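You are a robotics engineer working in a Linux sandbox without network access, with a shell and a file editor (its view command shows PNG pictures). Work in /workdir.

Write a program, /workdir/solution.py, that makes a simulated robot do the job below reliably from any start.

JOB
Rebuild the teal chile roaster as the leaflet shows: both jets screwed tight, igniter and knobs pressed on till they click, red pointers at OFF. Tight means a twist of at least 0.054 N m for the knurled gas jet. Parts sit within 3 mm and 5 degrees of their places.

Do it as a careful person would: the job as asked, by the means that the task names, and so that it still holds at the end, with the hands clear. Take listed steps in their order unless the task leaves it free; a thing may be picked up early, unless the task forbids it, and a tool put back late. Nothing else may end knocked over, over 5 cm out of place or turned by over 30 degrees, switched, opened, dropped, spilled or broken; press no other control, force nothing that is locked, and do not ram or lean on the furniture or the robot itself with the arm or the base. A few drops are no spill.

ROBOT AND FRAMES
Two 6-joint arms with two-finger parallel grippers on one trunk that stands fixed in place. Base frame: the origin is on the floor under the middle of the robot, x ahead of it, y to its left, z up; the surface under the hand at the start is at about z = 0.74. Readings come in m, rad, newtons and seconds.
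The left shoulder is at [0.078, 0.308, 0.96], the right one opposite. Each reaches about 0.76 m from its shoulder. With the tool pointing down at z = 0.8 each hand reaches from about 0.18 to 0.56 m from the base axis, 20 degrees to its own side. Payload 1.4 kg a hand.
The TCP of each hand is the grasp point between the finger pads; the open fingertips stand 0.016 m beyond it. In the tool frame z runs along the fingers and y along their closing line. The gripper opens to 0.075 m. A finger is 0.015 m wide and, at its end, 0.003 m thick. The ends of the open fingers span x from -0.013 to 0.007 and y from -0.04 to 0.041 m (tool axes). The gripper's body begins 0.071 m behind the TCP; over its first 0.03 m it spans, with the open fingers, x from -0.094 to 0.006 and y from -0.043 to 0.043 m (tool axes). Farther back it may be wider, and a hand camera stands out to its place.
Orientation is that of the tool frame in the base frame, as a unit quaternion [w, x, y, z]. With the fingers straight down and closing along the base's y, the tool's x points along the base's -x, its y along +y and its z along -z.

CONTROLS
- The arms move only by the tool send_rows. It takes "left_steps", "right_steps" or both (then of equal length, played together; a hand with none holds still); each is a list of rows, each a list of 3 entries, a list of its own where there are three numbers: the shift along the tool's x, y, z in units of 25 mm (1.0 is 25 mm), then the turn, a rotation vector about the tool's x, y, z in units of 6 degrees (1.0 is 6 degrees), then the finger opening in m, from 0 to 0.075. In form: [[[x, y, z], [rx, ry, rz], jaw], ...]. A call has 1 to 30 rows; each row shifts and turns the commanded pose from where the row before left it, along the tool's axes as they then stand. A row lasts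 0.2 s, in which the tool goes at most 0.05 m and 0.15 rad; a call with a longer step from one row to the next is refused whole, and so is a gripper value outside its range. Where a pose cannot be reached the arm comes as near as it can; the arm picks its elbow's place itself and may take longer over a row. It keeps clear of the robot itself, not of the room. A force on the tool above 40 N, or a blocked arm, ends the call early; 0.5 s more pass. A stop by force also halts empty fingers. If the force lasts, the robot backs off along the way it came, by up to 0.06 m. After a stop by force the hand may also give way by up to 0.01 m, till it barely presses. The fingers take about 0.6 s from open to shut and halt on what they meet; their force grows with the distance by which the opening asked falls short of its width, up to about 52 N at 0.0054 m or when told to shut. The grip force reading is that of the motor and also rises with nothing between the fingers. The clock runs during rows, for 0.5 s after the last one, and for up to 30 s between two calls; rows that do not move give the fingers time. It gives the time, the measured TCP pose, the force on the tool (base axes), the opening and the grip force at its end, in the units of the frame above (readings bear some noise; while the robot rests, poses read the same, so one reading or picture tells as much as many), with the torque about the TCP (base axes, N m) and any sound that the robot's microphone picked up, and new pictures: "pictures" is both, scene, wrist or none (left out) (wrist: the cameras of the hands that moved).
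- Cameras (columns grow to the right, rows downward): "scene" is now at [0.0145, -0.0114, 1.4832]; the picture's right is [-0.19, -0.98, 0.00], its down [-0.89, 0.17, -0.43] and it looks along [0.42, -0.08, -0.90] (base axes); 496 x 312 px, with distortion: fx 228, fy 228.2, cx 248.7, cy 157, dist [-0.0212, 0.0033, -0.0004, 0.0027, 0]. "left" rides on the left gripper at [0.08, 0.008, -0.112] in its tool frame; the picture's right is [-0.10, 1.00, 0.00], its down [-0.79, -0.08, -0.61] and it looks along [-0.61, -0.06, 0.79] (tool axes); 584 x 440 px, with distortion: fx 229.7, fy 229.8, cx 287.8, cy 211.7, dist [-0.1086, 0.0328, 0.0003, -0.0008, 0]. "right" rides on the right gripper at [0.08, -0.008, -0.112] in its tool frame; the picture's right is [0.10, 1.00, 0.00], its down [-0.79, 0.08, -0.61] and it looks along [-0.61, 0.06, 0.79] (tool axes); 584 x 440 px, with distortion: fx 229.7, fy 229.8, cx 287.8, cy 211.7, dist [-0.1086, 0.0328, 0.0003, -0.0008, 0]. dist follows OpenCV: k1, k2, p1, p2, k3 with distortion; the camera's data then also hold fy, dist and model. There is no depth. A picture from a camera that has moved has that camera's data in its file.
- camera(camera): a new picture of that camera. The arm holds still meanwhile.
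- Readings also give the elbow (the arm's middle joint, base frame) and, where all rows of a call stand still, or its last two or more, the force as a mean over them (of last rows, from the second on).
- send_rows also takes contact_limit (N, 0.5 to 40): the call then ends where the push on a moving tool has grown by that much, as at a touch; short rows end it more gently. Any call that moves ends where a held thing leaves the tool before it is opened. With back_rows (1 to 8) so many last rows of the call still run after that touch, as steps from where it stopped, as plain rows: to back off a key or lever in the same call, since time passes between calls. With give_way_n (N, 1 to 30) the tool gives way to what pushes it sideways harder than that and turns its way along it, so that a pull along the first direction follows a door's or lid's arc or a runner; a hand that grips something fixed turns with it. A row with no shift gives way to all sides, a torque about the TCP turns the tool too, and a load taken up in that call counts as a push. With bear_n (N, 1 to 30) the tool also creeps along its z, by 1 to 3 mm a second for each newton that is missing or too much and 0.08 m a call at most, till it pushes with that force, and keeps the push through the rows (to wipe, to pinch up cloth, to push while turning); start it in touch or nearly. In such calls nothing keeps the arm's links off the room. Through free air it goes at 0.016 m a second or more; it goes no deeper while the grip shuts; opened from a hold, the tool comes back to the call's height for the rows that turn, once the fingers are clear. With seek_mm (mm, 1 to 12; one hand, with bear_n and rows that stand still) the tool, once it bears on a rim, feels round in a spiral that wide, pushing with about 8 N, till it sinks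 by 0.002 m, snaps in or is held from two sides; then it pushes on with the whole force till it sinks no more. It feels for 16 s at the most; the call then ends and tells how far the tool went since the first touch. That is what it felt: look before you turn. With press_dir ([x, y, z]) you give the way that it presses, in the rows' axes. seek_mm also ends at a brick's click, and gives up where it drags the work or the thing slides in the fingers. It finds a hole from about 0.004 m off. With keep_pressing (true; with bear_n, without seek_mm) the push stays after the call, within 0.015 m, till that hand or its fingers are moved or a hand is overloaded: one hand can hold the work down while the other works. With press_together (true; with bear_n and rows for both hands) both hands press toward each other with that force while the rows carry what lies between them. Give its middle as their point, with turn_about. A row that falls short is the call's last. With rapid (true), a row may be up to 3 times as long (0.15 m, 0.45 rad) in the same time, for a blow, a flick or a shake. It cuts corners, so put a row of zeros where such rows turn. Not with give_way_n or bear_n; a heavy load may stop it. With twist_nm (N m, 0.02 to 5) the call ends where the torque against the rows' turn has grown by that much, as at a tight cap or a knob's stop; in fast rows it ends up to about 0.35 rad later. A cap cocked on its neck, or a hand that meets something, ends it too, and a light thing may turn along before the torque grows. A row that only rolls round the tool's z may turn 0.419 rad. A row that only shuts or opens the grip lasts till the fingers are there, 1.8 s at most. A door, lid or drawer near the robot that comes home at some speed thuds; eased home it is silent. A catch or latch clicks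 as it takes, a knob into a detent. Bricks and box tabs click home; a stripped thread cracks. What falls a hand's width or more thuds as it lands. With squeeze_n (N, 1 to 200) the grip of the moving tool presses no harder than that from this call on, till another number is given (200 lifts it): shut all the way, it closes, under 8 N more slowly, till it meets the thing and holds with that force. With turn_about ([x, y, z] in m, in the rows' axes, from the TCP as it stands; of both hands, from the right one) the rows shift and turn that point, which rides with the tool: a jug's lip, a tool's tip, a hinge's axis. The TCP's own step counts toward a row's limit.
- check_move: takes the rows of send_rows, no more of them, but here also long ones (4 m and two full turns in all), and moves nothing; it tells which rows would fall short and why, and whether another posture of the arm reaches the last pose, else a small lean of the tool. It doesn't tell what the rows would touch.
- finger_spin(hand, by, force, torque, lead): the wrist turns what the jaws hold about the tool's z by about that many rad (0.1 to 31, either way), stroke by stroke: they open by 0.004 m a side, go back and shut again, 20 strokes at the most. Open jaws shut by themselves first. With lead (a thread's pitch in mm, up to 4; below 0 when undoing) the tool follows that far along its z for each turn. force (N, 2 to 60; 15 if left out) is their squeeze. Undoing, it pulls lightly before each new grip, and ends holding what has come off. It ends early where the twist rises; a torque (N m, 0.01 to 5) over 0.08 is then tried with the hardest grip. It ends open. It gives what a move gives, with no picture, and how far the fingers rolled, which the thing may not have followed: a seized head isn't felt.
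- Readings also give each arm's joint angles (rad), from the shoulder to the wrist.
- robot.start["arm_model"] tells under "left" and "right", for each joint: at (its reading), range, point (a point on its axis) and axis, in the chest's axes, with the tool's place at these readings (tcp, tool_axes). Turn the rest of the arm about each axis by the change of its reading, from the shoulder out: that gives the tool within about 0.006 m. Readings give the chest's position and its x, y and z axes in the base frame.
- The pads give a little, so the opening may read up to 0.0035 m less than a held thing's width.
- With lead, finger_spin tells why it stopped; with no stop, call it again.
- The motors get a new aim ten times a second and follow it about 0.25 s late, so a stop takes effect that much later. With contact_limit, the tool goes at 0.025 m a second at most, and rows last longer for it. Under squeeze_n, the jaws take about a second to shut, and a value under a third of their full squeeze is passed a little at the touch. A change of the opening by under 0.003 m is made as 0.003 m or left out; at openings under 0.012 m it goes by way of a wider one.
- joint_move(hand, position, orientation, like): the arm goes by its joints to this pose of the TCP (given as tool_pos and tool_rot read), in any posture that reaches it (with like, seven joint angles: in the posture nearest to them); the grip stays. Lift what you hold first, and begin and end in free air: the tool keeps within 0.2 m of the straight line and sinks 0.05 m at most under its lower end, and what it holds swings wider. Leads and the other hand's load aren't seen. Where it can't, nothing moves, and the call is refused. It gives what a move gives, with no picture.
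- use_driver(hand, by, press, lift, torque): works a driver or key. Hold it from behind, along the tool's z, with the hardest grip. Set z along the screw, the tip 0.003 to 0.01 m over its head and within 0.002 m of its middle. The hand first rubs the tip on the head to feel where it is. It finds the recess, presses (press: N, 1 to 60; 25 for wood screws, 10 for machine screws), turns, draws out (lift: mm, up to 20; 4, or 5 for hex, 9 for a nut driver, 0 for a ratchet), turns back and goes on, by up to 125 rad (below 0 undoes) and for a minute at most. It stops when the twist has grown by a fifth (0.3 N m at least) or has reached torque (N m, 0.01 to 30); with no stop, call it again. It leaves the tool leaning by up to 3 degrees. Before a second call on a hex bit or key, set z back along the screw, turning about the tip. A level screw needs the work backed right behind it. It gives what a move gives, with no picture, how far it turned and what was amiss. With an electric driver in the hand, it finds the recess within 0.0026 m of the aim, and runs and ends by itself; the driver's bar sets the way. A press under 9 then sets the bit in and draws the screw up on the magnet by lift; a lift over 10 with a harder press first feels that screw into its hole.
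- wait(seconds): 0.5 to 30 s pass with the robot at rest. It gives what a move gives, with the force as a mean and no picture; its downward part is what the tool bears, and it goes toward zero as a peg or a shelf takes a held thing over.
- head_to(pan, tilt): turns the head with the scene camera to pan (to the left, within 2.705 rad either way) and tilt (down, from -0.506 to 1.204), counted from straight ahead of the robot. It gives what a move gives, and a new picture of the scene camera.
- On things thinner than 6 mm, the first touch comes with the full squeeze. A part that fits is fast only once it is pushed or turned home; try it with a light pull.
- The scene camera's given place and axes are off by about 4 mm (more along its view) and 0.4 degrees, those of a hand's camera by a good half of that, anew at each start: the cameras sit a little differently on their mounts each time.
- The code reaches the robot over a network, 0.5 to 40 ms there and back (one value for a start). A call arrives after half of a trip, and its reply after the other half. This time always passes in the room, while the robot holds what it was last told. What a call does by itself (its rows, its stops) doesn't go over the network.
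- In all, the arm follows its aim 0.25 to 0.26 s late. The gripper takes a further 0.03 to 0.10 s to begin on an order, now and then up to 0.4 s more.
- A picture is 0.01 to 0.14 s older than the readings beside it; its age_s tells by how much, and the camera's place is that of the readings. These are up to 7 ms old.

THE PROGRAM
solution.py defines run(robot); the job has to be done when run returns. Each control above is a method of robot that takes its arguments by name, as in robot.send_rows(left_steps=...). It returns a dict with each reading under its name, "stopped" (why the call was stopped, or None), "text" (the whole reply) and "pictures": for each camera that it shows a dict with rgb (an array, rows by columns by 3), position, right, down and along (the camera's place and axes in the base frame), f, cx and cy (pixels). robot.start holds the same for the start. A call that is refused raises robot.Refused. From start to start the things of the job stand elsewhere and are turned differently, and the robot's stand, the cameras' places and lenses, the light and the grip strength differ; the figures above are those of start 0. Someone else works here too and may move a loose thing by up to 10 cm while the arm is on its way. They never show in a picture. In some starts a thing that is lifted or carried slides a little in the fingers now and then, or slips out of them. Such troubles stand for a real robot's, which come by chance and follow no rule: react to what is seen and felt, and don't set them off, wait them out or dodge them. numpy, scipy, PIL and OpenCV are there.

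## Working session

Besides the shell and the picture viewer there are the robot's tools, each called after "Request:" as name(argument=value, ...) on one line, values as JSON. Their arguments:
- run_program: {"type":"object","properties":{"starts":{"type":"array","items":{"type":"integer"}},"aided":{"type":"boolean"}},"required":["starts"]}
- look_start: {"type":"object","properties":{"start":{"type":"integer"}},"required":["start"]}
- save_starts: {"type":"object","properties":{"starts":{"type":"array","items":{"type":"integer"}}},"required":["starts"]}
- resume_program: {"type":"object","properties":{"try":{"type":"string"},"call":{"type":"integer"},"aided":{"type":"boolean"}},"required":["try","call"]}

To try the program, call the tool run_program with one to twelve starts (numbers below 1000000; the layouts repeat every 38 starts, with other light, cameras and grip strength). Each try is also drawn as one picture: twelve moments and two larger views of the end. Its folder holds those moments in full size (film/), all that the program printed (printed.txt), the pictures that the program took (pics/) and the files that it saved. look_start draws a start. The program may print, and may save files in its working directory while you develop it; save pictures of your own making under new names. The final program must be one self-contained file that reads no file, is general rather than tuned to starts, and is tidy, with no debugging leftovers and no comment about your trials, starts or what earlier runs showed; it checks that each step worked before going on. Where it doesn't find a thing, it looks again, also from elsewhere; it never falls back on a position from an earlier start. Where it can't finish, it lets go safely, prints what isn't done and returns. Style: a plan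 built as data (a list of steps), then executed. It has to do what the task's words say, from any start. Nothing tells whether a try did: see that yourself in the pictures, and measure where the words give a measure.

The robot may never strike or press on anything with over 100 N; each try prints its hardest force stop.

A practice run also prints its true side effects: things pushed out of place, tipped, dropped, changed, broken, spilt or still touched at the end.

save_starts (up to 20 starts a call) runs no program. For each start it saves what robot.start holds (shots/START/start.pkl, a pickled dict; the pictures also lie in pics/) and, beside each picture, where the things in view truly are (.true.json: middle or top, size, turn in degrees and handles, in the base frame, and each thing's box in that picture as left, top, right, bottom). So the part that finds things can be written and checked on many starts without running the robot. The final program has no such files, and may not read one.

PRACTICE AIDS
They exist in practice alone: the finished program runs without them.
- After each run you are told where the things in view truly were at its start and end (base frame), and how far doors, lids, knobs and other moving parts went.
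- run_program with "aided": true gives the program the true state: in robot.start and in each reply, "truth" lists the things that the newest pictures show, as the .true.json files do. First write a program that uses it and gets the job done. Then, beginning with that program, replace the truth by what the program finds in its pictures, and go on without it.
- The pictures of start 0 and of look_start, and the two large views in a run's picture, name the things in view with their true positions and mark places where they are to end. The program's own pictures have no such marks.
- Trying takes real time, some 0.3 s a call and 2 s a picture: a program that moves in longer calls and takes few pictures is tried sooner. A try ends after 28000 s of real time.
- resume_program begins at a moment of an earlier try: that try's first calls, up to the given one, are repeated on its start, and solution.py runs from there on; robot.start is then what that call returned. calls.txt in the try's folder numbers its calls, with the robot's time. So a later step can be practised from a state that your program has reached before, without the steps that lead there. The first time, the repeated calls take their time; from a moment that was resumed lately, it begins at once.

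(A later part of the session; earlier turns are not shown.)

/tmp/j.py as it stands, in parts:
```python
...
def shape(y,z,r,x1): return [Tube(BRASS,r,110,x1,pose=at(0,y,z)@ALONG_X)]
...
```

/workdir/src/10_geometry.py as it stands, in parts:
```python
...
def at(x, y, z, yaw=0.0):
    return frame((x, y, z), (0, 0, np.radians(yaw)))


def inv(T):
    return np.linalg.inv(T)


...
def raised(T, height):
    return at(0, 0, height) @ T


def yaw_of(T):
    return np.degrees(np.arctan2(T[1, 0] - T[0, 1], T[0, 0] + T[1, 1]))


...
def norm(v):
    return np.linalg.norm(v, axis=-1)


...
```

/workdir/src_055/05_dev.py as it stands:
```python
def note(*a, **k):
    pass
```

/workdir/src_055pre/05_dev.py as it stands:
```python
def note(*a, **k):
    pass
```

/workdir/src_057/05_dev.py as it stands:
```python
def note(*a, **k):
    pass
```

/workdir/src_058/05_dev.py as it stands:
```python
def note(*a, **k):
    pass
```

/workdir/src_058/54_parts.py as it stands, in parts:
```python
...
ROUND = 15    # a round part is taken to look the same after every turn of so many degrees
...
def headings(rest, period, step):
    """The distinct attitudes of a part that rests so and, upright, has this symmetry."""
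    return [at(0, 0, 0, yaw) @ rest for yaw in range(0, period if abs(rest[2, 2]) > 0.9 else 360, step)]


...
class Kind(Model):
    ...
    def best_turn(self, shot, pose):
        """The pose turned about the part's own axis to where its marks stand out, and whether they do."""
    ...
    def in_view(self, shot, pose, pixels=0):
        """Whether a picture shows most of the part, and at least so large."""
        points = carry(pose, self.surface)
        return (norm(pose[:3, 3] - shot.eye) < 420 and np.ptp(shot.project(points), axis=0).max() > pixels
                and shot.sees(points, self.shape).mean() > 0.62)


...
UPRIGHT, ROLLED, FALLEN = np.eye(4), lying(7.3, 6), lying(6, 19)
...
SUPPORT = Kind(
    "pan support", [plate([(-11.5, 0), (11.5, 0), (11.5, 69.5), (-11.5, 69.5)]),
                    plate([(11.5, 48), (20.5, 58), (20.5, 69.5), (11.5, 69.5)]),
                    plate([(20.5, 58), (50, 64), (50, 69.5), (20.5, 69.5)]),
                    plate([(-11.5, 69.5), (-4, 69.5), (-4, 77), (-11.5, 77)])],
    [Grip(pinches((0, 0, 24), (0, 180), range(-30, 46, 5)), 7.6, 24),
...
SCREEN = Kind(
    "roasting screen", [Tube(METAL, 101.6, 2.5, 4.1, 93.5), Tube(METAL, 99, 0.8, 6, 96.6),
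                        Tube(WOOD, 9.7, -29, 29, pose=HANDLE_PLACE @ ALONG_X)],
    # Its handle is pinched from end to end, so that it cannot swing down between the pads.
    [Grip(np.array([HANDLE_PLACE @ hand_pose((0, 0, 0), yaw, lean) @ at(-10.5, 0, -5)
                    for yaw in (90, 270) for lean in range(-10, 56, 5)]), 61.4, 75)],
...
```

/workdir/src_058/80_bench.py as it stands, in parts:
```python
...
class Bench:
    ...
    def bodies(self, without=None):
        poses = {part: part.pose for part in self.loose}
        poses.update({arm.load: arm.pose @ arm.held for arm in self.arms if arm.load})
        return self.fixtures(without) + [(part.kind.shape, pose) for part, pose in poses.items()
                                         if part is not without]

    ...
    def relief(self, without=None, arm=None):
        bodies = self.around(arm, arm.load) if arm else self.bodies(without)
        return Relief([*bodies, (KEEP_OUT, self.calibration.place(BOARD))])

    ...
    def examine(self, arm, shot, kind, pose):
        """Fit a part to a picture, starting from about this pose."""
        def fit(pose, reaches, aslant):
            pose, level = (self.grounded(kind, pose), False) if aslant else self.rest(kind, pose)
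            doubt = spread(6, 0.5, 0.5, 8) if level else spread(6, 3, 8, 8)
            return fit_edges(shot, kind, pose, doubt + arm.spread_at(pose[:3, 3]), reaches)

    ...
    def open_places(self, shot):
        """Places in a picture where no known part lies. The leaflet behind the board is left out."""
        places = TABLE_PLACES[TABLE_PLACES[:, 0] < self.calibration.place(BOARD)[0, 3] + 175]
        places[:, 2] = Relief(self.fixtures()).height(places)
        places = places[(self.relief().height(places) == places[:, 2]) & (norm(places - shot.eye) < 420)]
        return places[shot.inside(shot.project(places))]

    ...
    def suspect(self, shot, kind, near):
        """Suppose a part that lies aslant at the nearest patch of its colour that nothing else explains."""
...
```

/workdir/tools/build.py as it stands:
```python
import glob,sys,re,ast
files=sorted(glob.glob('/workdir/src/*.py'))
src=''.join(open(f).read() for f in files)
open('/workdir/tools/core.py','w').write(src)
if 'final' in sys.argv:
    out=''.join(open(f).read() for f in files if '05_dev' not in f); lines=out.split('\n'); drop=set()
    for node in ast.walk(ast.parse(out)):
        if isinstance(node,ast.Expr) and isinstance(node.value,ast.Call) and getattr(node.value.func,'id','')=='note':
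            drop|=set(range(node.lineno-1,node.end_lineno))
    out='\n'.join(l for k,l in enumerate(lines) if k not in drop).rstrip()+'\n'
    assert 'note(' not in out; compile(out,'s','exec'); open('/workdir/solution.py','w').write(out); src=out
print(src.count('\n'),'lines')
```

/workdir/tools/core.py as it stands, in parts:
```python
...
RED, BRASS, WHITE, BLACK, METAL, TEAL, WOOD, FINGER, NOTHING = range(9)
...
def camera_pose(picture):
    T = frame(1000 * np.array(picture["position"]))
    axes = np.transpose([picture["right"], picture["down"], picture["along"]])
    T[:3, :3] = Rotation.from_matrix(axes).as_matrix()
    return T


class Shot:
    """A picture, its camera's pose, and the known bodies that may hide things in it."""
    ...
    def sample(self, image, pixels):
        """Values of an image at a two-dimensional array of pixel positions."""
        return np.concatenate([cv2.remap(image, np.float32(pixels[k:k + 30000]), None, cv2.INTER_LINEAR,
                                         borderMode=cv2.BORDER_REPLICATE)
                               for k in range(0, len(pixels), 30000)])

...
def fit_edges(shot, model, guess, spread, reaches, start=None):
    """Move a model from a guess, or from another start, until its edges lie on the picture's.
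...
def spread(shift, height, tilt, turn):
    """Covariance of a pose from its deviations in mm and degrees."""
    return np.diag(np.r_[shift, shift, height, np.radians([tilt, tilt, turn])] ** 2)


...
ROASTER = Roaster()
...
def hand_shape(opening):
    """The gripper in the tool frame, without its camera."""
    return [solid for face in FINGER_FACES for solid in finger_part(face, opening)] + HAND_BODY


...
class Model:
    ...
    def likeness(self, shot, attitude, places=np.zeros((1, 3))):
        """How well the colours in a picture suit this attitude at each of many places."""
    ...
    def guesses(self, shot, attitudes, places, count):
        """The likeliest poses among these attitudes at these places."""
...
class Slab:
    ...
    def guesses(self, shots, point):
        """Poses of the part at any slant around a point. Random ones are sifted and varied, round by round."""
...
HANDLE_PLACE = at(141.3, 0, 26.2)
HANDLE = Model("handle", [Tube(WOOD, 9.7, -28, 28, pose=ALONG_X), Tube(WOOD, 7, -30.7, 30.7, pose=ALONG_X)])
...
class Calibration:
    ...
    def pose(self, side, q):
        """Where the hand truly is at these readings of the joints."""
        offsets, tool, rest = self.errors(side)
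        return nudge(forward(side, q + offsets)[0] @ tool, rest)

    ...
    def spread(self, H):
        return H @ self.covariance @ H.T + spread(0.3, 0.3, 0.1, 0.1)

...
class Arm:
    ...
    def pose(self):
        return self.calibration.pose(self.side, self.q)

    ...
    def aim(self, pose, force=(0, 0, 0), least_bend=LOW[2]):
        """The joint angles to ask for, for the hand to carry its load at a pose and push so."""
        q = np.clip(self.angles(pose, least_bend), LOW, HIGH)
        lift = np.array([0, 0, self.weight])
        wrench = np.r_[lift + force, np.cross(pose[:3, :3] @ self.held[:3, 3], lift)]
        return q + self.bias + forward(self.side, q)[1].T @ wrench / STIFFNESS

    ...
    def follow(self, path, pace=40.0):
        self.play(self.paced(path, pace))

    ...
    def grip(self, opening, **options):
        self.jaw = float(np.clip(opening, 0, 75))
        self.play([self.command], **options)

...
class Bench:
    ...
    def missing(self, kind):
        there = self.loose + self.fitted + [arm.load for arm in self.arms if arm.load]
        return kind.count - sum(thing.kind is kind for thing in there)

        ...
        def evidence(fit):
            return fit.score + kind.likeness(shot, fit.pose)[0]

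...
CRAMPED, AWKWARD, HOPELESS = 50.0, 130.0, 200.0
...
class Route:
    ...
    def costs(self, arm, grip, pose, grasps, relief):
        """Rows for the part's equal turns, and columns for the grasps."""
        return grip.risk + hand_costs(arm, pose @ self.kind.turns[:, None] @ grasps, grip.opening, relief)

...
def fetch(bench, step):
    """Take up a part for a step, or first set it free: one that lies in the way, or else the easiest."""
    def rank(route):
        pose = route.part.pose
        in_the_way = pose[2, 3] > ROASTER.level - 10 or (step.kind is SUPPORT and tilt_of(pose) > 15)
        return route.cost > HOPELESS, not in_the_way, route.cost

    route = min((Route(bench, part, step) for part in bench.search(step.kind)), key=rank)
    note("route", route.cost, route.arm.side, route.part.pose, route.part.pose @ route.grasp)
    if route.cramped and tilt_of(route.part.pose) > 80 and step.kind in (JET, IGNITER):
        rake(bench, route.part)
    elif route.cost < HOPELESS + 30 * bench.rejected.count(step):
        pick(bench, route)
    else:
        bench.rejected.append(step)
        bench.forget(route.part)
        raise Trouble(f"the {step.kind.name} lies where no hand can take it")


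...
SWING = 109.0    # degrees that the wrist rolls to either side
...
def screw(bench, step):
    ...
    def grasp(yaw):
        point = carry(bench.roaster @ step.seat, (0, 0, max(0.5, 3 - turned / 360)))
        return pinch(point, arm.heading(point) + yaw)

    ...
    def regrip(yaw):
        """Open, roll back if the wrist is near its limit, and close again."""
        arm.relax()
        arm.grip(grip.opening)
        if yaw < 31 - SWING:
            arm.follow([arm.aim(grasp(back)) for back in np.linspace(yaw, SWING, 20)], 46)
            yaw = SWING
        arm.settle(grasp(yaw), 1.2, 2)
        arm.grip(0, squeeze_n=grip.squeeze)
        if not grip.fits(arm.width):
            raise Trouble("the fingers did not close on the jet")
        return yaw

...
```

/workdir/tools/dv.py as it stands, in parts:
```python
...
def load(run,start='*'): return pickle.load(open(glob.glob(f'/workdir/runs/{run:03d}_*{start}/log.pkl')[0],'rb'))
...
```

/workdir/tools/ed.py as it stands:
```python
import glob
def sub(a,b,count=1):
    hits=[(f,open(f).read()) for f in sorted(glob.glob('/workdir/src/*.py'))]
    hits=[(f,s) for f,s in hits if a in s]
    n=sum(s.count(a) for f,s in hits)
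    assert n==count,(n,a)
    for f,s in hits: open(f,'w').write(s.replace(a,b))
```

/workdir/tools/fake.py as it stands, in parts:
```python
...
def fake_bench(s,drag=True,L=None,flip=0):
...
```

```bash
cd /workdir && cat src/82_route.py; cat tools/fake.py | head -70
```

```text
# ----------------------------------------------------- planning the grasps

EXTRA_MOVE = 25.0    # the cost of setting a part down once more
CRAMPED, AWKWARD, HOPELESS = 50.0, 130.0, 200.0
TIPPING_ATTITUDES = np.array([hand_pose((0, 0, 0), yaw, lean) @ at(0, 0, 0, roll) for yaw in range(-90, 91, 30)
                              for lean in range(0, 73, 9) for roll in range(-180, 180, 30)])


def hand_costs(arm, poses, opening, relief):
    """What it costs to bring the open hand down to each of these poses."""
    lean = np.degrees(np.arccos(np.clip(-poses[..., 2, 2], -1, 1)))
    cost = (arm.strain(poses) + 0.5 * np.minimum(arm.strain(drawn_back(poses, 25)), 100)
            + 0.15 * lean + 0.3 * np.maximum(0, gaze_of(poses) - 80))
    for pose in arm.failures:
        cost += np.interp(norm(carry(poses, HAND_CORNERS) - carry(pose, HAND_CORNERS)).max(-1), (20, 45), (30, 0))
    near = (cost < np.inf) & (lean < 74)
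    tips, rest = hand_points(opening)
    for points, margin, room, price in ((tips, 1, 1.5, 100), (tips, 2, 0, 2), (tips, 4, 0, 0.5),
                                        (rest, 4, 3, 30), (rest, 9, 15, 0.5)):
        lack = np.maximum(0, room - relief.clearance(poses[near], points, margin))
        cost[near] += price * np.minimum(lack, 10)
    return np.where(near, cost, np.inf)


def bare_places(relief, radius):
    """Some places near the robot where the table has room for a part."""
    places = grid((380, 0), (160, 420), 20).reshape(-1, 3) + (0, 0, TABLE)
    places = places[(relief.height(places, radius + 25) == TABLE) & (places[:, 0] > 180 + radius)]
    crowding = sum(relief.height(places, radius + more) > TABLE for more in (50, 80))
    merit = -abs(places[:, 0] - 300) - abs(abs(places[:, 1]) - 200) / 2 - 60 * crowding
    return places[best_apart(places, merit, 120, 5)]


def plan_tipping(arm, kind, grip, held, relief):
    """The cost and the hand's pose for letting a part go at bare table, so that it tips into a way of resting."""
    places = sorted(bare_places(relief, kind.radius), key=lambda place: norm(place - SHOULDER[arm.side]))[:2]
    hands = np.reshape([at(*place, arm.heading(place)) @ TIPPING_ATTITUDES for place in places], (-1, 4, 4))
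    slant = np.degrees(np.arccos(np.max([(hands @ held)[:, 2, :3] @ rest[2, :3] for rest in kind.rests], 0) * 0.999))
    hands, slant = hands[slant < 68], slant[slant < 68]
    part, hand = (carry(hands, points)[..., 2].min(1)
                  for points in (carry(held, kind.surface), np.vstack(hand_points(grip.opening))[::3]))
    fall = np.maximum(0, part - hand + 4)
    hands[:, 2, 3] += TABLE + fall - part
    return min(zip(hand_costs(arm, hands, grip.opening, relief) + 0.5 * slant + fall, hands),
               key=lambda option: option[0], default=(np.inf, None))


class Route:
    """The cheapest way of a part to its seat, if need be with a new grasp on the way."""

    def __init__(self, bench, part, step):
        self.part, self.kind, self.arm = part, part.kind, bench.carrier
        self.relief = bench.relief(without=part)
        self.ways = list(itertools.product(bench.arms, self.kind.grips))
        self.stations = [bench.roaster @ step.seat]
        self.solve()
        if self.cost > EXTRA_MOVE + 10:
            self.stations += self.spare_seats(bench) + self.spare_places()
            self.solve()
        if self.cost > HOPELESS and self.kind.slab and not bench.carrier:
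            self.choose_grasp([self.tipping_costs(arm, grip) for arm, grip in self.ways])

    def spare_seats(self, bench):
        others = [other.pose for other in bench.loose if other is not self.part]
        return [seat @ at(0, 0, 0, turn) for seat in bench.free_seats(self.kind)
                if all(norm((seat - pose)[:3, 3]) > 20 for pose in others)
                for turn in self.kind.spare_turns]

    def spare_places(self):
        if (rest := self.kind.rest_like(self.part.pose)) is None:
            return []
        return [frame(place) @ attitude for place in bare_places(self.relief, self.kind.radius)
                for attitude in headings(ROLLED if rest is NOSED else rest, self.kind.symmetry, 30)]

    def tipping_costs(self, arm, grip):
        """For each grasp, what it costs to go on by letting the part tip over on the table."""
        within_reach = self.costs(arm, grip, self.part.pose, grip.poses, self.relief).min(0) < AWKWARD
        return np.array([plan_tipping(arm, self.kind, grip, inv(grasp), self.relief)[0] if reached else np.inf
                         for grasp, reached in zip(grip.poses, within_reach)])

    def costs(self, arm, grip, pose, grasps, relief):
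        """Rows for the part's equal turns, and columns for the grasps."""
        return grip.risk + hand_costs(arm, pose @ self.kind.turns[:, None] @ grasps, grip.opening, relief)

    def solve(self):
        """Find what it costs to go on from each station, and from that the best next move."""
        tables = [np.array([self.costs(arm, grip, station, grip.poses, self.relief).min(0)
                            for station in self.stations]) for arm, grip in self.ways]
        onward = np.r_[0, np.full(len(self.stations) - 1, np.inf)]
        for _ in range(4):
            after = [(1.5 * table + onward[:, None]).min(0) for table in tables]
            again = np.min([(table + then).min(1) for table, then in zip(tables, after)], 0)
            onward = np.minimum(onward, again + EXTRA_MOVE)
        if self.arm and self.arm.load:
            self.choose_station(onward)
        else:
            self.choose_grasp(after)

    def choose_grasp(self, after):
        options, self.cramped = [], True
        for (arm, grip), then in zip(self.ways, after):
            first = self.costs(arm, grip, self.part.pose, grip.poses, self.relief)
            cost = first + then
            self.cramped &= not np.any((first < CRAMPED + grip.risk) & (cost < HOPELESS))
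            turn, grasp = np.unravel_index(cost.argmin(), cost.shape)
            options.append((cost.min(), arm, grip, self.kind.turns[turn] @ grip.poses[grasp]))
        self.cost, self.arm, self.grip, self.grasp = min(options, key=lambda option: option[0])

    def choose_station(self, onward):
        """Where to set the part down as it now sits in the hand, and at which of its equal turns."""
        cost = np.array([self.costs(self.arm, self.arm.hold, station, inv(self.arm.held)[None], self.relief)
                         for station in self.stations])[..., 0] * 1.5 + onward[:, None]
        station, turn = np.unravel_index(cost.argmin(), cost.shape)
        self.cost, self.final = cost.min(), station == 0
        self.station = self.stations[station] @ self.kind.turns[turn]


RAKE = Grip(np.array([at(-gap, 0, 7) @ frame(w=(0, np.radians(tilt), 0)) @ pinch((9, 0, 0), yaw, lean)
                      for gap in (3, 5, 7) for tilt in (0, 10) for yaw in (90, 270) for lean in (-15, 0, 15, 30)]),
            0, 18)


def plan_rake(bench, part):
    """Cost, arm, first pose and pull of the best way to roll a lying part to where it can be taken."""
    kind, relief, options = part.kind, bench.relief(without=part), []
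    middle = carry(part.pose, kind.shape[0].core().mean(0))
    ground = at(*middle[:2], middle[2] - kind.radius, yaw_of(part.pose @ inv(ALONG_X)))
    for arm, heading in itertools.product(bench.arms, (60, 75, 90, 105, 120, 240, 255, 270, 285, 300)):
        way = (ground @ at(0, 0, 0, heading))[:3, 0]
        starts = np.vstack([ground @ at(x, 0, 0, heading) @ RAKE.poses for x in (-6, 0, 6)])
        lead = np.tile(carry(RAKE.poses, PADS[:3, 3][None])[:, 0, 0], 3)
        first = hand_costs(arm, starts, RAKE.opening, relief) + 3 * lead + 0.1 * abs(heading % 180 - 90)
        worst = 0
        for length in (8, 13, 20, 30, 42) if first.min() < 2 * HOPELESS else ():
            pull = frame(length * way)
            worst = np.maximum(worst, hand_costs(arm, pull @ starts, RAKE.opening, relief))
            cost = first + worst + min(
                hand_costs(arm, pull @ part.pose @ grip.poses, grip.opening, relief).min() for grip in kind.grips)
            options.append((cost.min() - 0.1 * length, arm, starts[cost.argmin()], pull))
    return min(options, key=lambda option: option[0], default=(np.inf, None, None, None))


import sys; sys.path.insert(0,'/workdir/tools')
from dv import *
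core.note=lambda *a:None
START=pickle.load(open('/workdir/shots/0/start.pkl','rb'))
def fake_bench(s,drag=True,L=None,flip=0):
    b=Bench(Fake(START)); L=L or layout(s); c=b.calibration; rng=np.random.default_rng(s)
    R=true_roaster(L)
    if drag: R[0,3]=352 if abs(yaw_of(R))<90 else 327
    c.put(ROASTER,R,1,1)
    sup=sorted([part_pose(t) for t in L if t['name']=='pan support'],key=lambda T:T[1,3])
    S=sup[0]@at(0,109,-6); S=at(*S[:2,3],740,wrap(yaw_of(S),180)); c.put(STAND,S,1,1); c.put(BOARD,at(S[0,3]+112,S[1,3]+590,740),1,1)
    for t in L:
        if t['name'] in KINDNAMES:
            T=part_pose(t); k=kind_of(t)
            if k is IGNITER and t['tilt']>45: T=at(*(1000*np.array(t['centre'][:2])),740,t['yaw']+180*flip)@at(3,0,0)@k.rests[1]
            if k is KNOB: T=T@at(0,0,0,rng.choice([0,180]))
            if k is not SUPPORT: b.loose.append(Part(k,T))
    b.loose+=[Part(SUPPORT,h) for h in b.homes(SUPPORT)]
    for k in(JET,IGNITER):
        for h in b.homes(k):
            if b.missing(k) and all(norm((p.pose-h)[:3,3])>10 for p in b.loose): b.loose.append(Part(k,h))
    return b
def lean(T): return np.degrees(np.arccos(-T[2,2]))*(1 if T[2,0]<=0 else -1)
def plan(b,step):
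    txt=''
    for n in range(5):
        r=min((Route(b,p,step) for p in b.loose if p.kind is step.kind),key=lambda r:r.cost)
        if r.cost>HOPELESS: txt+=' FAIL%.0f'%r.cost; break
        a=r.arm; W=r.part.pose@r.grasp; a.hold=r.grip; a.held=inv(r.grasp); a.load=r.part; b.loose.remove(r.part)
        d=Route(b,r.part,step); a.load=None; b.loose.append(r.part); V=d.station@r.grasp
        txt+=('%.0f'%r.cost if n==0 else '+')+a.side[0].upper()+'%s%.0f/%.1f>%.0f'%('abc'[step.kind.grips.index(r.grip)],lean(W),a.angles(W)[2],lean(V))
        r.part.pose=d.station
        if d.final: break
    b.loose.remove(r.part); b.fitted.append(step); return txt
if __name__=='__main__':
    for s in map(int,sys.argv[1:]):
        b=fake_bench(s); t0=time.time()
        print(s,' '.join(plan(b,step) for step in PLAN),'t%.0f'%(time.time()-t0),flush=True)
```

View /workdir/runs/058_start210/film.png

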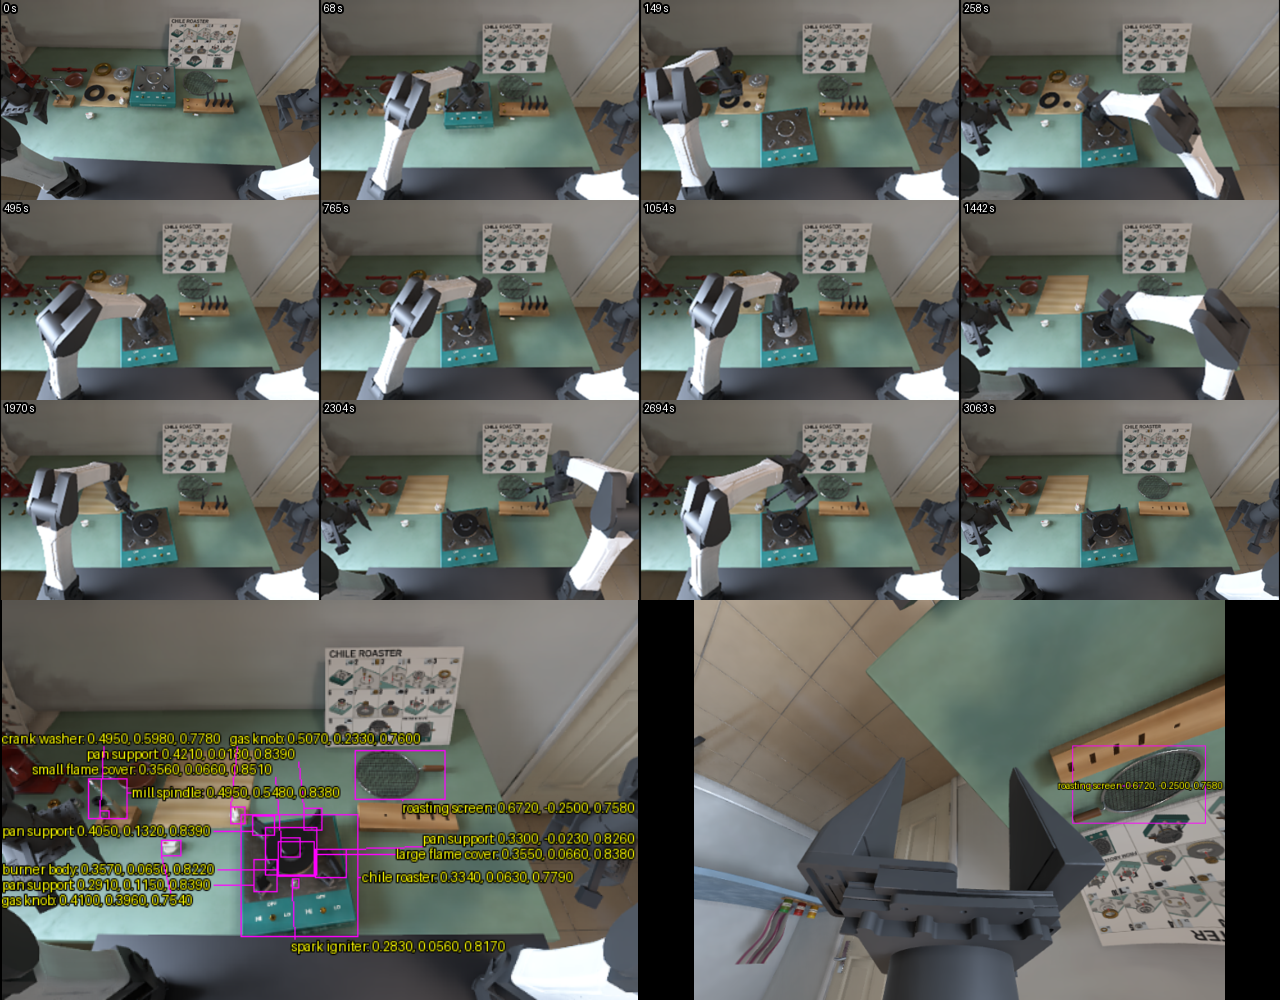

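```bash
cd /workdir && cat > /tmp/e2.py <<'EOF'
from ed import sub
sub('''        """Values of an image at a two-dimensional array of pixel positions."""
''','''        """Values of an image at a two-dimensional array of pixel positions."""
        if not pixels.size:
            return np.zeros(pixels.shape[:2] + image.shape[2:])
''')
sub('''        """Open, roll back if the wrist is near its limit, and close again."""''',
    '''        """Open, roll back above the burner's collar if the wrist is near its limit, and close again."""''')
sub('arm.follow([arm.aim(grasp(back)) for back in np.linspace(yaw, SWING, 20)], 46)',
    'arm.follow([arm.aim(raised(grasp(back), 6)) for back in np.linspace(yaw, SWING, 20)], 46)')
sub('''        self.relief = bench.relief(without=part)
        self.ways =''','''        self.relief = bench.relief(without=part)
        self.leeway = 30 * bench.rejected.count(step)    # harder grasps are tried where easy ones have failed
        self.ways =''')
sub('''        within_reach = self.costs(arm, grip, self.part.pose, grip.poses, self.relief).min(0) < AWKWARD
''','''        within_reach = self.costs(arm, grip, self.part.pose, grip.poses, self.relief).min(0) < AWKWARD + self.leeway
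''')
sub('elif route.cost < HOPELESS + 30 * bench.rejected.count(step):','elif route.cost < HOPELESS + route.leeway:')
EOF
PYTHONPATH=$PYTHONPATH:/workdir/tools python /tmp/e2.py && python tools/build.py && sed -n 260,272p src/80_bench.py && grep -n "^SCREEN = " -A12 src/54_parts.py; sed -n 97,104p src/54_parts.py; grep -n "min\|clock\|cap" tools/h_full.py src/05_dev.py | head
cat > /tmp/t201.py <<'EOF'
import sys; sys.path.insert(0,'/workdir/tools')
from fake import *
import glob,re,json
from PIL import Image
b=fake_bench(11); b.loose=[]; arm=b.arms[1]
def num(f): return int(re.findall(r'/(\d+)_',f)[-1])
n=0
for f in sorted(glob.glob('/workdir/runs/058_start201/pics/*right.png'),key=num):
    p=json.load(open(f[:-3]+'json')); P=camera_pose(p); d=np.array((626,-401,750))-P[:3,3]
    last=num(f)==1371
    if not last and (norm(d)>400 or P[2,3]<940 or d@P[:3,2]/norm(d)<0.7 or n>4): continue
    n+=1
    p['rgb']=np.array(Image.open(f).convert('RGB')); shot=Shot(p,P,[(hand_shape(75),P@inv(arm.mount))]+b.bodies())
    places=b.open_places(shot); places=places[places[:,2]<ROASTER.level-20]
    if last:
        print('empty',SCREEN.guesses(shot,headings(UPRIGHT,ROUND,15),places[:0],4)); b.open_places=lambda s:places[:0]; b.suspect(shot,SUPPORT,np.zeros(3)); print('suspect ok'); break
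    gs=SCREEN.guesses(shot,headings(SCREEN.rests[0],ROUND,15),places,4)
    print(num(f),P[:3,3].round(),len(places),len(gs))
    for g in gs:
        iv=SCREEN.in_view(shot,g); fit=b.examine(arm,shot,SCREEN,SCREEN.best_turn(shot,g)[0])
        print('   ',g[:3,3].round(),iv,fit.pose[:3,3].round(),round(yaw_of(fit.pose)),round(fit.score,2),fit.count,SCREEN.likeness(shot,fit.pose)[0].round(2),SCREEN.best_turn(shot,fit.pose)[1],flush=True)
EOF
timeout 40 python /tmp/t201.py
```

```text
2666 lines
        return kind.count - sum(thing.kind is kind for thing in there)

    def take_stock(self, arm, shot):
        """Measure the known parts in a picture anew, and look for those that are missing."""
        shot.blank(self.fixtures())
        for part in [part for part in self.loose if part.kind.in_view(shot, part.pose, 20)]:
            self.remeasure(arm, shot, part)
        arm.locate(shot, self.bodies())
        shot.blank(self.bodies())
        for kind in KINDS:
            # The roaster's top is full of fittings, so it is searched only for what was lost up there.
            lost_high = any(trace[2, 3] > ROASTER.level - 20 for trace in self.traces[kind])
            seats = [seat @ at(0, 0, 0, turn) for seat in self.free_seats(kind)
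181:SCREEN = Kind(
182-    "roasting screen", [Tube(METAL, 101.6, 2.5, 4.1, 93.5), Tube(METAL, 99, 0.8, 6, 96.6),
183-                        Tube(WOOD, 9.7, -29, 29, pose=HANDLE_PLACE @ ALONG_X)],
184-    # Its handle is pinched from end to end, so that it cannot swing down between the pads.
185-    [Grip(np.array([HANDLE_PLACE @ hand_pose((0, 0, 0), yaw, lean) @ at(-10.5, 0, -5)
186-                    for yaw in (90, 270) for lean in range(-10, 56, 5)]), 61.4, 75)],
187-    lift=9, weight=2.3, symmetry=360, marks=1, enough=1.42, spare_turns=(90, 180, 270))
188-RIM = Model("rim", [Tube(METAL, 102.4, 2.5, 4.1, 94.3), Tube(METAL, 99.8, 0.8, 6, 97.4)])    # as seen from the side
189-KINDS = (SCREEN, LARGE_COVER, LARGE_RING, BURNER, SUPPORT, SMALL_COVER, KNOB, SMALL_RING, IGNITER, JET)
190-
191-

    def in_view(self, shot, pose, pixels=0):
        """Whether a picture shows most of the part, and at least so large."""
        points = carry(pose, self.surface)
        return (norm(pose[:3, 3] - shot.eye) < 420 and np.ptp(shot.project(points), axis=0).max() > pixels
                and shot.sees(points, self.shape).mean() > 0.62)


117 [ 353. -297. 1000.] 16744 2
    [ 547. -513.  740.] True [ 546. -503.  746.] 1 0.12 491 0.38 False
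    [ 475. -522.  740.] True [ 474. -516.  754.] 14 0.1 446 0.22 False
135 [ 393. -432. 1018.] 17810 3
    [ 307. -342.  740.] False [ 317. -343.  744.] 2 0.09 290 0.4 False
    [ 304. -291.  740.] True [ 307. -310.  750.] 4 0.06 443 0.43 False
    [ 640. -429.  740.] True [ 639. -431.  751.] 93 0.51 469 0.65 True
138 [ 427. -473. 1019.] 18836 4
    [ 307. -405.  740.] True [ 297. -402.  739.] -2 0.03 420 0.72 False
    [ 307. -369.  740.] True [ 312. -390.  776.] 1 0.08 528 0.53 False
    [ 697. -357.  740.] False [ 697. -361.  742.] -2 0.21 338 0.42 False
    [ 313. -438.  740.] False [ 320. -449.  775.] 3 0.14 411 0.85 False
149 [ 544. -456.  995.] 13902 4
    [ 676. -417.  740.] True [ 681. -416.  737.] 109 0.15 694 0.45 True
    [ 682. -450.  740.] True [ 682. -450.  740.] 109 0.12 599 0.34 True
    [ 676. -153.  740.] False [ 675. -154.  752.] -107 0.22 256 0.33 True
    [ 427. -153.  740.] False [ 429. -155.  749.] 0 0.06 73 0.33 False
669 [ 532. -156.  974.] 11092 1
    [ 712. -114.  740.] False [ 715. -122.  741.] 3 0.1 424 0.28 False
empty []
suspect ok
```

```bash
cd /workdir && cat > /tmp/t201b.py <<'EOF'
import sys; sys.path.insert(0,'/workdir/tools')
from fake import *
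import glob,re,json,cv2
from PIL import Image
b=fake_bench(11); b.loose=[]; arm=b.arms[1]
def num(f): return int(re.findall(r'/(\d+)_',f)[-1])
rows=[]; T=at(626,-401,740,89)
cand=[]
for f in sorted(glob.glob('/workdir/runs/058_start201/pics/*right.png'),key=num):
    p=json.load(open(f[:-3]+'json')); P=camera_pose(p); d=np.array((626,-401,750))-P[:3,3]
    if norm(d)<420 and P[2,3]>940 and d@P[:3,2]/norm(d)>0.7: cand.append((f,p,P))
print([num(c[0]) for c in cand])
for f,p,P in cand[1:4]+cand[-6::2]:
    p['rgb']=np.array(Image.open(f).convert('RGB')); shot=Shot(p,P,[(hand_shape(75),P@inv(arm.mount))]+b.bodies())
    places=b.open_places(shot); places=places[places[:,2]<ROASTER.level-20]
    hs=HANDLE.guesses(shot,headings(UPRIGHT,180,15),places+(0,0,HANDLE_PLACE[2,3]),5)
    hf=[fit_edges(shot,HANDLE,g,spread(8,3,3,10),(8,6,4,2,2)) for g in hs]
    out=[(h.pose[:3,3].round().tolist(),round(h.score,2)) for h in hf]
    print(num(f),out)
    h=max(hf,key=lambda h:h.score,default=None)
    if h is not None:
      for turn in (0,180):
        g=at(*h.pose[:2,3],740+HANDLE_PLACE[2,3],yaw_of(h.pose)+turn)@inv(HANDLE_PLACE)
        fit=b.examine(arm,shot,SCREEN,g); free=fit_edges(shot,SCREEN,fit.pose,spread(8,15,4,5),(9,6,4,3,2,2))
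        print('    ',g[:3,3].round(),fit.pose[:3,3].round(),round(fit.score,2),round(free.score,2),fit.count,SCREEN.likeness(shot,fit.pose)[0].round(2),SCREEN.best_turn(shot,fit.pose)[1],flush=True)
    rows.append(np.vstack([p['rgb'][...,::-1],np.uint8(255*np.dstack([shot.likeness[METAL],shot.likeness[METAL],shot.likeness[WOOD]]))]))
cv2.imwrite('/tmp/m.png',cv2.resize(np.hstack(rows),None,fx=0.55,fy=0.55,interpolation=cv2.INTER_AREA))
EOF
timeout 40 python /tmp/t201b.py; grep -n "^HANDLE" src/*.py; cat tools/h_full.py | head -60
```

```text
[117, 135, 138, 149, 651, 669, 672, 990, 993, 996, 999, 1101, 1136, 1170]
135 [([634.0, -285.0, 766.0], np.float64(0.91)), ([635.0, -285.0, 765.0], np.float64(0.93)), ([633.0, -273.0, 766.0], np.float64(0.52)), ([634.0, -286.0, 766.0], np.float64(0.91)), ([643.0, -318.0, 766.0], np.float64(0.43))]
     [ 650. -425.  740.] [ 648. -425.  745.] 0.42 0.44 462 0.63 True
     [ 619. -144.  740.] [ 623. -144.  735.] 0.16 0.16 248 0.28 True
138 [([463.0, -229.0, 788.0], np.float64(0.59)), ([463.0, -227.0, 788.0], np.float64(0.53)), ([464.0, -246.0, 788.0], np.float64(0.5)), ([461.0, -215.0, 788.0], np.float64(0.39)), ([469.0, -257.0, 789.0], np.float64(0.21))]
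     [ 477. -369.  740.] [ 480. -375.  743.] 0.09 0.09 547 0.32 True
     [449. -88. 740.] [451. -88. 747.] 0.15 0.14 99 0.3 True
149 [([633.0, -293.0, 766.0], np.float64(0.95)), ([633.0, -293.0, 765.0], np.float64(0.95)), ([632.0, -278.0, 766.0], np.float64(0.53)), ([632.0, -294.0, 767.0], np.float64(0.96)), ([624.0, -355.0, 766.0], np.float64(0.19))]
     [ 642. -435.  740.] [ 643. -441.  747.] 0.37 0.39 618 0.09 True
     [ 623. -153.  740.] [ 628. -155.  745.] 0.28 0.32 187 0.28 True
993 [([620.0, -287.0, 767.0], np.float64(0.84)), ([622.0, -302.0, 766.0], np.float64(0.54)), ([620.0, -281.0, 766.0], np.float64(0.5)), ([446.0, -314.0, 788.0], np.float64(0.2)), ([463.0, -407.0, 789.0], np.float64(0.23))]
     [ 628. -428.  740.] [ 625. -430.  751.] 0.59 0.59 565 0.77 True
     [ 611. -146.  740.] [ 608. -145.  738.] 0.3 0.28 132 0.27 True
999 [([461.0, -424.0, 788.0], np.float64(0.51)), ([412.0, -420.0, 788.0], np.float64(0.05)), ([406.0, -409.0, 788.0], np.float64(0.08)), ([443.0, -231.0, 788.0], np.float64(0.22)), ([392.0, -209.0, 765.0], np.float64(0.09))]
     [ 320. -438.  740.] [ 315. -436.  752.] 0.11 0.15 337 0.36 False
     [ 601. -410.  740.] [ 593. -411.  758.] 0.16 0.17 351 0.51 True
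1136 [([397.0, -201.0, 766.0], np.float64(0.12)), ([407.0, -416.0, 788.0], np.float64(0.23)), ([411.0, -421.0, 788.0], np.float64(0.04)), ([465.0, -404.0, 788.0], np.float64(0.42)), ([446.0, -418.0, 788.0], np.float64(0.12))]
     [ 478. -545.  740.] [ 485. -544.  744.] 0.11 0.12 427 0.36 False
     [ 453. -264.  740.] [ 460. -263.  751.] 0.11 0.1 504 0.28 False
src/54_parts.py:179:HANDLE_PLACE = at(141.3, 0, 26.2)
src/54_parts.py:180:HANDLE = Model("handle", [Tube(WOOD, 9.7, -28, 28, pose=ALONG_X), Tube(WOOD, 7, -30.7, 30.7, pose=ALONG_X)])
import sys; sys.path.insert(0,'/workdir/tools')
from dr import *
def run(robot):
    OVERRULE[0]=False; CAP[0]=560; REAL[0]=66*60
    go(robot,steps(range(15)))
```

View /tmp/m.png

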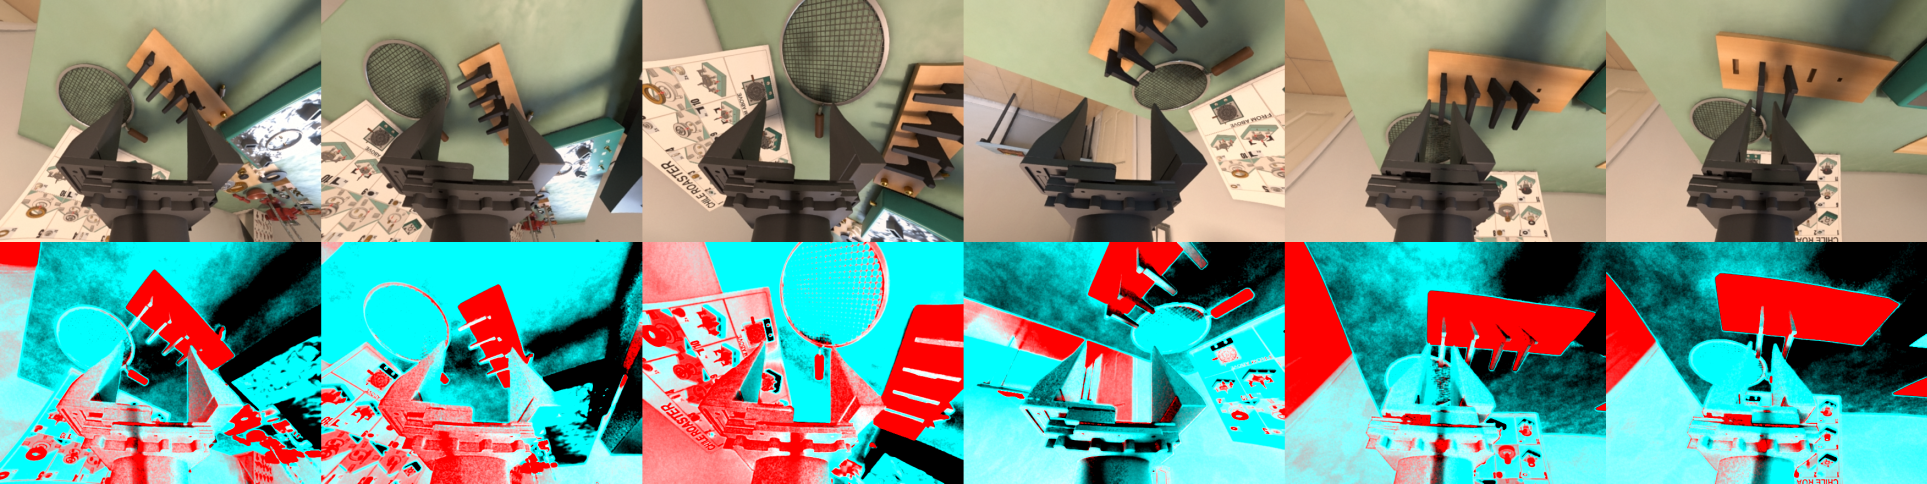

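```bash
cd /workdir && cat > /tmp/e3.py <<'EOF'
from ed import sub
sub('''    table = rgb[(g > 1.1 * r) & (g < 1.5 * r) & (g > 1.02 * b)]
''','''    green, warm_green = (g > 1.1 * r) & (g > 1.02 * b), (g > 1.02 * r) & (g > 1.15 * b)
    table = rgb[(green | warm_green) & (g < 1.5 * r)]
''')
sub('''                if kind is SCREEN and lost_high and self.missing(kind):''','''                if kind is SCREEN and self.missing(kind):''')
sub('''            clear = (fit.score > 0.45 and evidence(fit) > kind.enough) or (fit.score > 0.6 and fit.count > 100)
''','''            clear = ((fit.score > 0.45 and evidence(fit) > kind.enough) or (fit.score > 0.6 and fit.count > 100)
                     or (kind is SCREEN and fit.score > 0.48 and fit.count > 400))
''')
EOF
PYTHONPATH=$PYTHONPATH:/workdir/tools python /tmp/e3.py && python tools/build.py; grep -n "REAL" -B2 -A3 tools/dr.py | head -40
cat > /tmp/wb.py <<'EOF'
import glob,cv2,numpy as np
TG=np.array([106,128,110],np.float32)
for s in range(200,212):
    fs=sorted(glob.glob(f'/workdir/runs/058_start{s}/pics/*t.png'))[::12]; ch=[]
    for f in fs:
        rgb=cv2.GaussianBlur(cv2.imread(f)[...,::-1].astype(np.float32),(0,0),0.7); r,g,b=cv2.split(rgb)
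        a=(g>1.1*r)&(g>1.02*b); w=(g>1.02*r)&(g>1.15*b); m=[np.median(np.vstack([rgb[k&(g<1.5*r)][::20],[TG]*50]),0) for k in (a,a|w)]
        q=m[1]/m[0]; ch.append(max(abs(q[0]/q[1]-1),abs(q[2]/q[1]-1)))
    print(s,len(fs),np.round([np.median(ch),np.max(ch)],3),end=' | ')
EOF
(timeout 30 python /tmp/wb.py > /tmp/wb.txt &) ; timeout 40 python /tmp/t201.py; cat /tmp/wb.txt
```

```text
2668 lines
9-class Overtime(Exception): pass
10-class Stop(Exception): pass
11:REAL=[1e9]
12-class Rec2(Rec):
13-    def __getattr__(s,name):
14-        if name.startswith('_'): raise AttributeError(name)
15-        if name=='Refused': return s._r.Refused
16-        def f(**k):
17:            if time.time()-T0>REAL[0]: raise Stop()
18-            if s.t>DEADLINE[0]: DEADLINE[0]=1e9; raise Overtime()
19-            try: r=getattr(s._r,name)(**k)
20-            except s._r.Refused as e: s.n+=1; say('REFUSED',name,str(e)[:300]); raise
117 [ 353. -297. 1000.] 16744 1
    [ 652. -432.  740.] True [ 646. -430.  755.] 94 0.87 355 1.17 True
135 [ 393. -432. 1018.] 17810 1
    [ 652. -438.  740.] True [ 641. -430.  751.] 94 0.84 464 1.28 True
138 [ 427. -473. 1019.] 18836 1
    [ 652. -438.  740.] True [ 639. -433.  752.] -2 0.75 515 1.0 False
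149 [ 544. -456.  995.] 13902 1
    [ 643. -438.  740.] True [ 641. -436.  755.] 93 0.68 669 1.17 True
669 [ 532. -156.  974.] 11092 0
empty []
suspect ok
```

```bash
cd /workdir && cat > /tmp/e4.py <<'EOF'
from ed import sub
sub('''                if kind is SCREEN and self.missing(kind):''','''                if kind is SCREEN and lost_high and self.missing(kind):''')
EOF
PYTHONPATH=$PYTHONPATH:/workdir/tools python /tmp/e4.py && python tools/build.py final && python /tmp/lint.py && cp solution.py solution_059.py && rm -rf src_059 && cp -r src src_059; diff solution_058.py solution_059.py; cat /tmp/wb.txt; echo; grep -n "T0" tools/*.py src/05_dev.py | head -4
```

```text
2639 lines
unused globals ['run']
uncalled run
unused edges {'eye'}
unread attrs set()
long []
[]
399a400,401
>         if not pixels.size:
>             return np.zeros(pixels.shape[:2] + image.shape[2:])
441c443,444
<     table = rgb[(g > 1.1 * r) & (g < 1.5 * r) & (g > 1.02 * b)]
---
>     green, warm_green = (g > 1.1 * r) & (g > 1.02 * b), (g > 1.02 * r) & (g > 1.15 * b)
>     table = rgb[(green | warm_green) & (g < 1.5 * r)]
1636c1639,1640
<             clear = (fit.score > 0.45 and evidence(fit) > kind.enough) or (fit.score > 0.6 and fit.count > 100)
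---
>             clear = ((fit.score > 0.45 and evidence(fit) > kind.enough) or (fit.score > 0.6 and fit.count > 100)
>                      or (kind is SCREEN and fit.score > 0.48 and fit.count > 400))
1885a1890
>         self.leeway = 30 * bench.rejected.count(step)    # harder grasps are tried where easy ones have failed
1909c1914
<         within_reach = self.costs(arm, grip, self.part.pose, grip.poses, self.relief).min(0) < AWKWARD
---
>         within_reach = self.costs(arm, grip, self.part.pose, grip.poses, self.relief).min(0) < AWKWARD + self.leeway
2104c2109
<     elif route.cost < HOPELESS + 30 * bench.rejected.count(step):
---
>     elif route.cost < HOPELESS + route.leeway:
2405c2410
<         """Open, roll back if the wrist is near its limit, and close again."""
---
>         """Open, roll back above the burner's collar if the wrist is near its limit, and close again."""
2409c2414
<             arm.follow([arm.aim(grasp(back)) for back in np.linspace(yaw, SWING, 20)], 46)
---
>             arm.follow([arm.aim(raised(grasp(back), 6)) for back in np.linspace(yaw, SWING, 20)], 46)
200 12 [0.028 0.109] | 201 14 [0.083 0.242] | 202 10 [0.005 0.05 ] | 203 10 [0.006 0.019] | 204 11 [0.003 0.012] | 205 4 [0.003 0.005] | 206 9 [0.005 0.121] | 207 12 [0.002 0.018] | 208 11 [0.01  0.105] | 209 10 [0.034 0.075] | 210 17 [0.004 0.009] | 211 9 [0.002 0.01 ] | 
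tools/dr.py:5:LOG=[None]; BENCH=[None]; T0=time.time()
tools/dr.py:17:            if time.time()-T0>REAL[0]: raise Stop()
tools/dr.py:89:        say('=====',work.__name__,*[s.name for s in a],'real %.0f cpu %.0f'%(time.time()-T0,time.process_time())); DEADLINE[0]=REC[0].t+CAP[0] if CAP[0] else 1e9; return persist(bench,work,*a)
tools/dr.py:96:        say('end real %.0f cpu %.0f'%(time.time()-T0,time.process_time())); pickle.dump(REC[0].notes,open('notes.pkl','wb')); pickle.dump(REC[0].log[1:],open('log.pkl','wb'))
```

```bash
cd /workdir && cat > /tmp/wb.py <<'EOF'
import glob,cv2,numpy as np
TG=np.array([106,128,110],np.float32); out=[]
for s in range(200,212):
    fs=sorted(glob.glob(f'/workdir/runs/058_start{s}/pics/*t.png'))[::4]; ch=[]
    for f in fs:
        rgb=cv2.GaussianBlur(cv2.imread(f)[...,::-1].astype(np.float32),(0,0),0.7); r,g,b=cv2.split(rgb)
        a=(g>1.1*r)&(g>1.02*b); w=(g>1.02*r)&(g>1.15*b)&(g<1.45*b); m=[np.median(np.vstack([rgb[k&(g<1.5*r)][::20],[TG]*50]),0) for k in (a,a|w)]
        q=m[1]/m[0]; ch.append((max(abs(q[0]/q[1]-1),abs(q[2]/q[1]-1)),f,m))
    c,f,m=max(ch,key=lambda c:c[0]); print(s,len(fs),round(c,3),m[0].round(),m[1].round())
    if c>0.05:
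        im=cv2.resize(cv2.imread(f),(292,220)).astype(np.float32); out.append(np.vstack([np.clip(im*(TG/x)[::-1],0,255) for x in m]))
cv2.imwrite('/tmp/m.png',np.uint8(np.hstack(out)))
EOF
timeout 40 python /tmp/wb.py
```

```text
200 35 0.06 [119. 139. 112.] [110. 127.  96.]
201 41 0.328 [39. 54. 49.] [89. 93. 71.]
202 29 0.057 [33. 40. 35.] [32. 37. 32.]
203 29 0.029 [120. 144. 125.] [136. 160. 137.]
204 33 0.056 [106. 125. 101.] [105. 117.  92.]
205 12 0.016 [106. 134. 121.] [104. 130. 118.]
206 27 0.123 [44. 51. 45.] [84. 90. 68.]
207 34 0.034 [ 97. 115. 102.] [ 91. 109.  93.]
208 33 0.112 [82. 93. 80.] [107. 116.  89.]
209 29 0.105 [ 85. 103.  84.] [86. 94. 72.]
210 51 0.028 [24. 29. 27.] [29. 34. 31.]
211 27 0.008 [106. 129. 113.] [106. 128. 113.]
```

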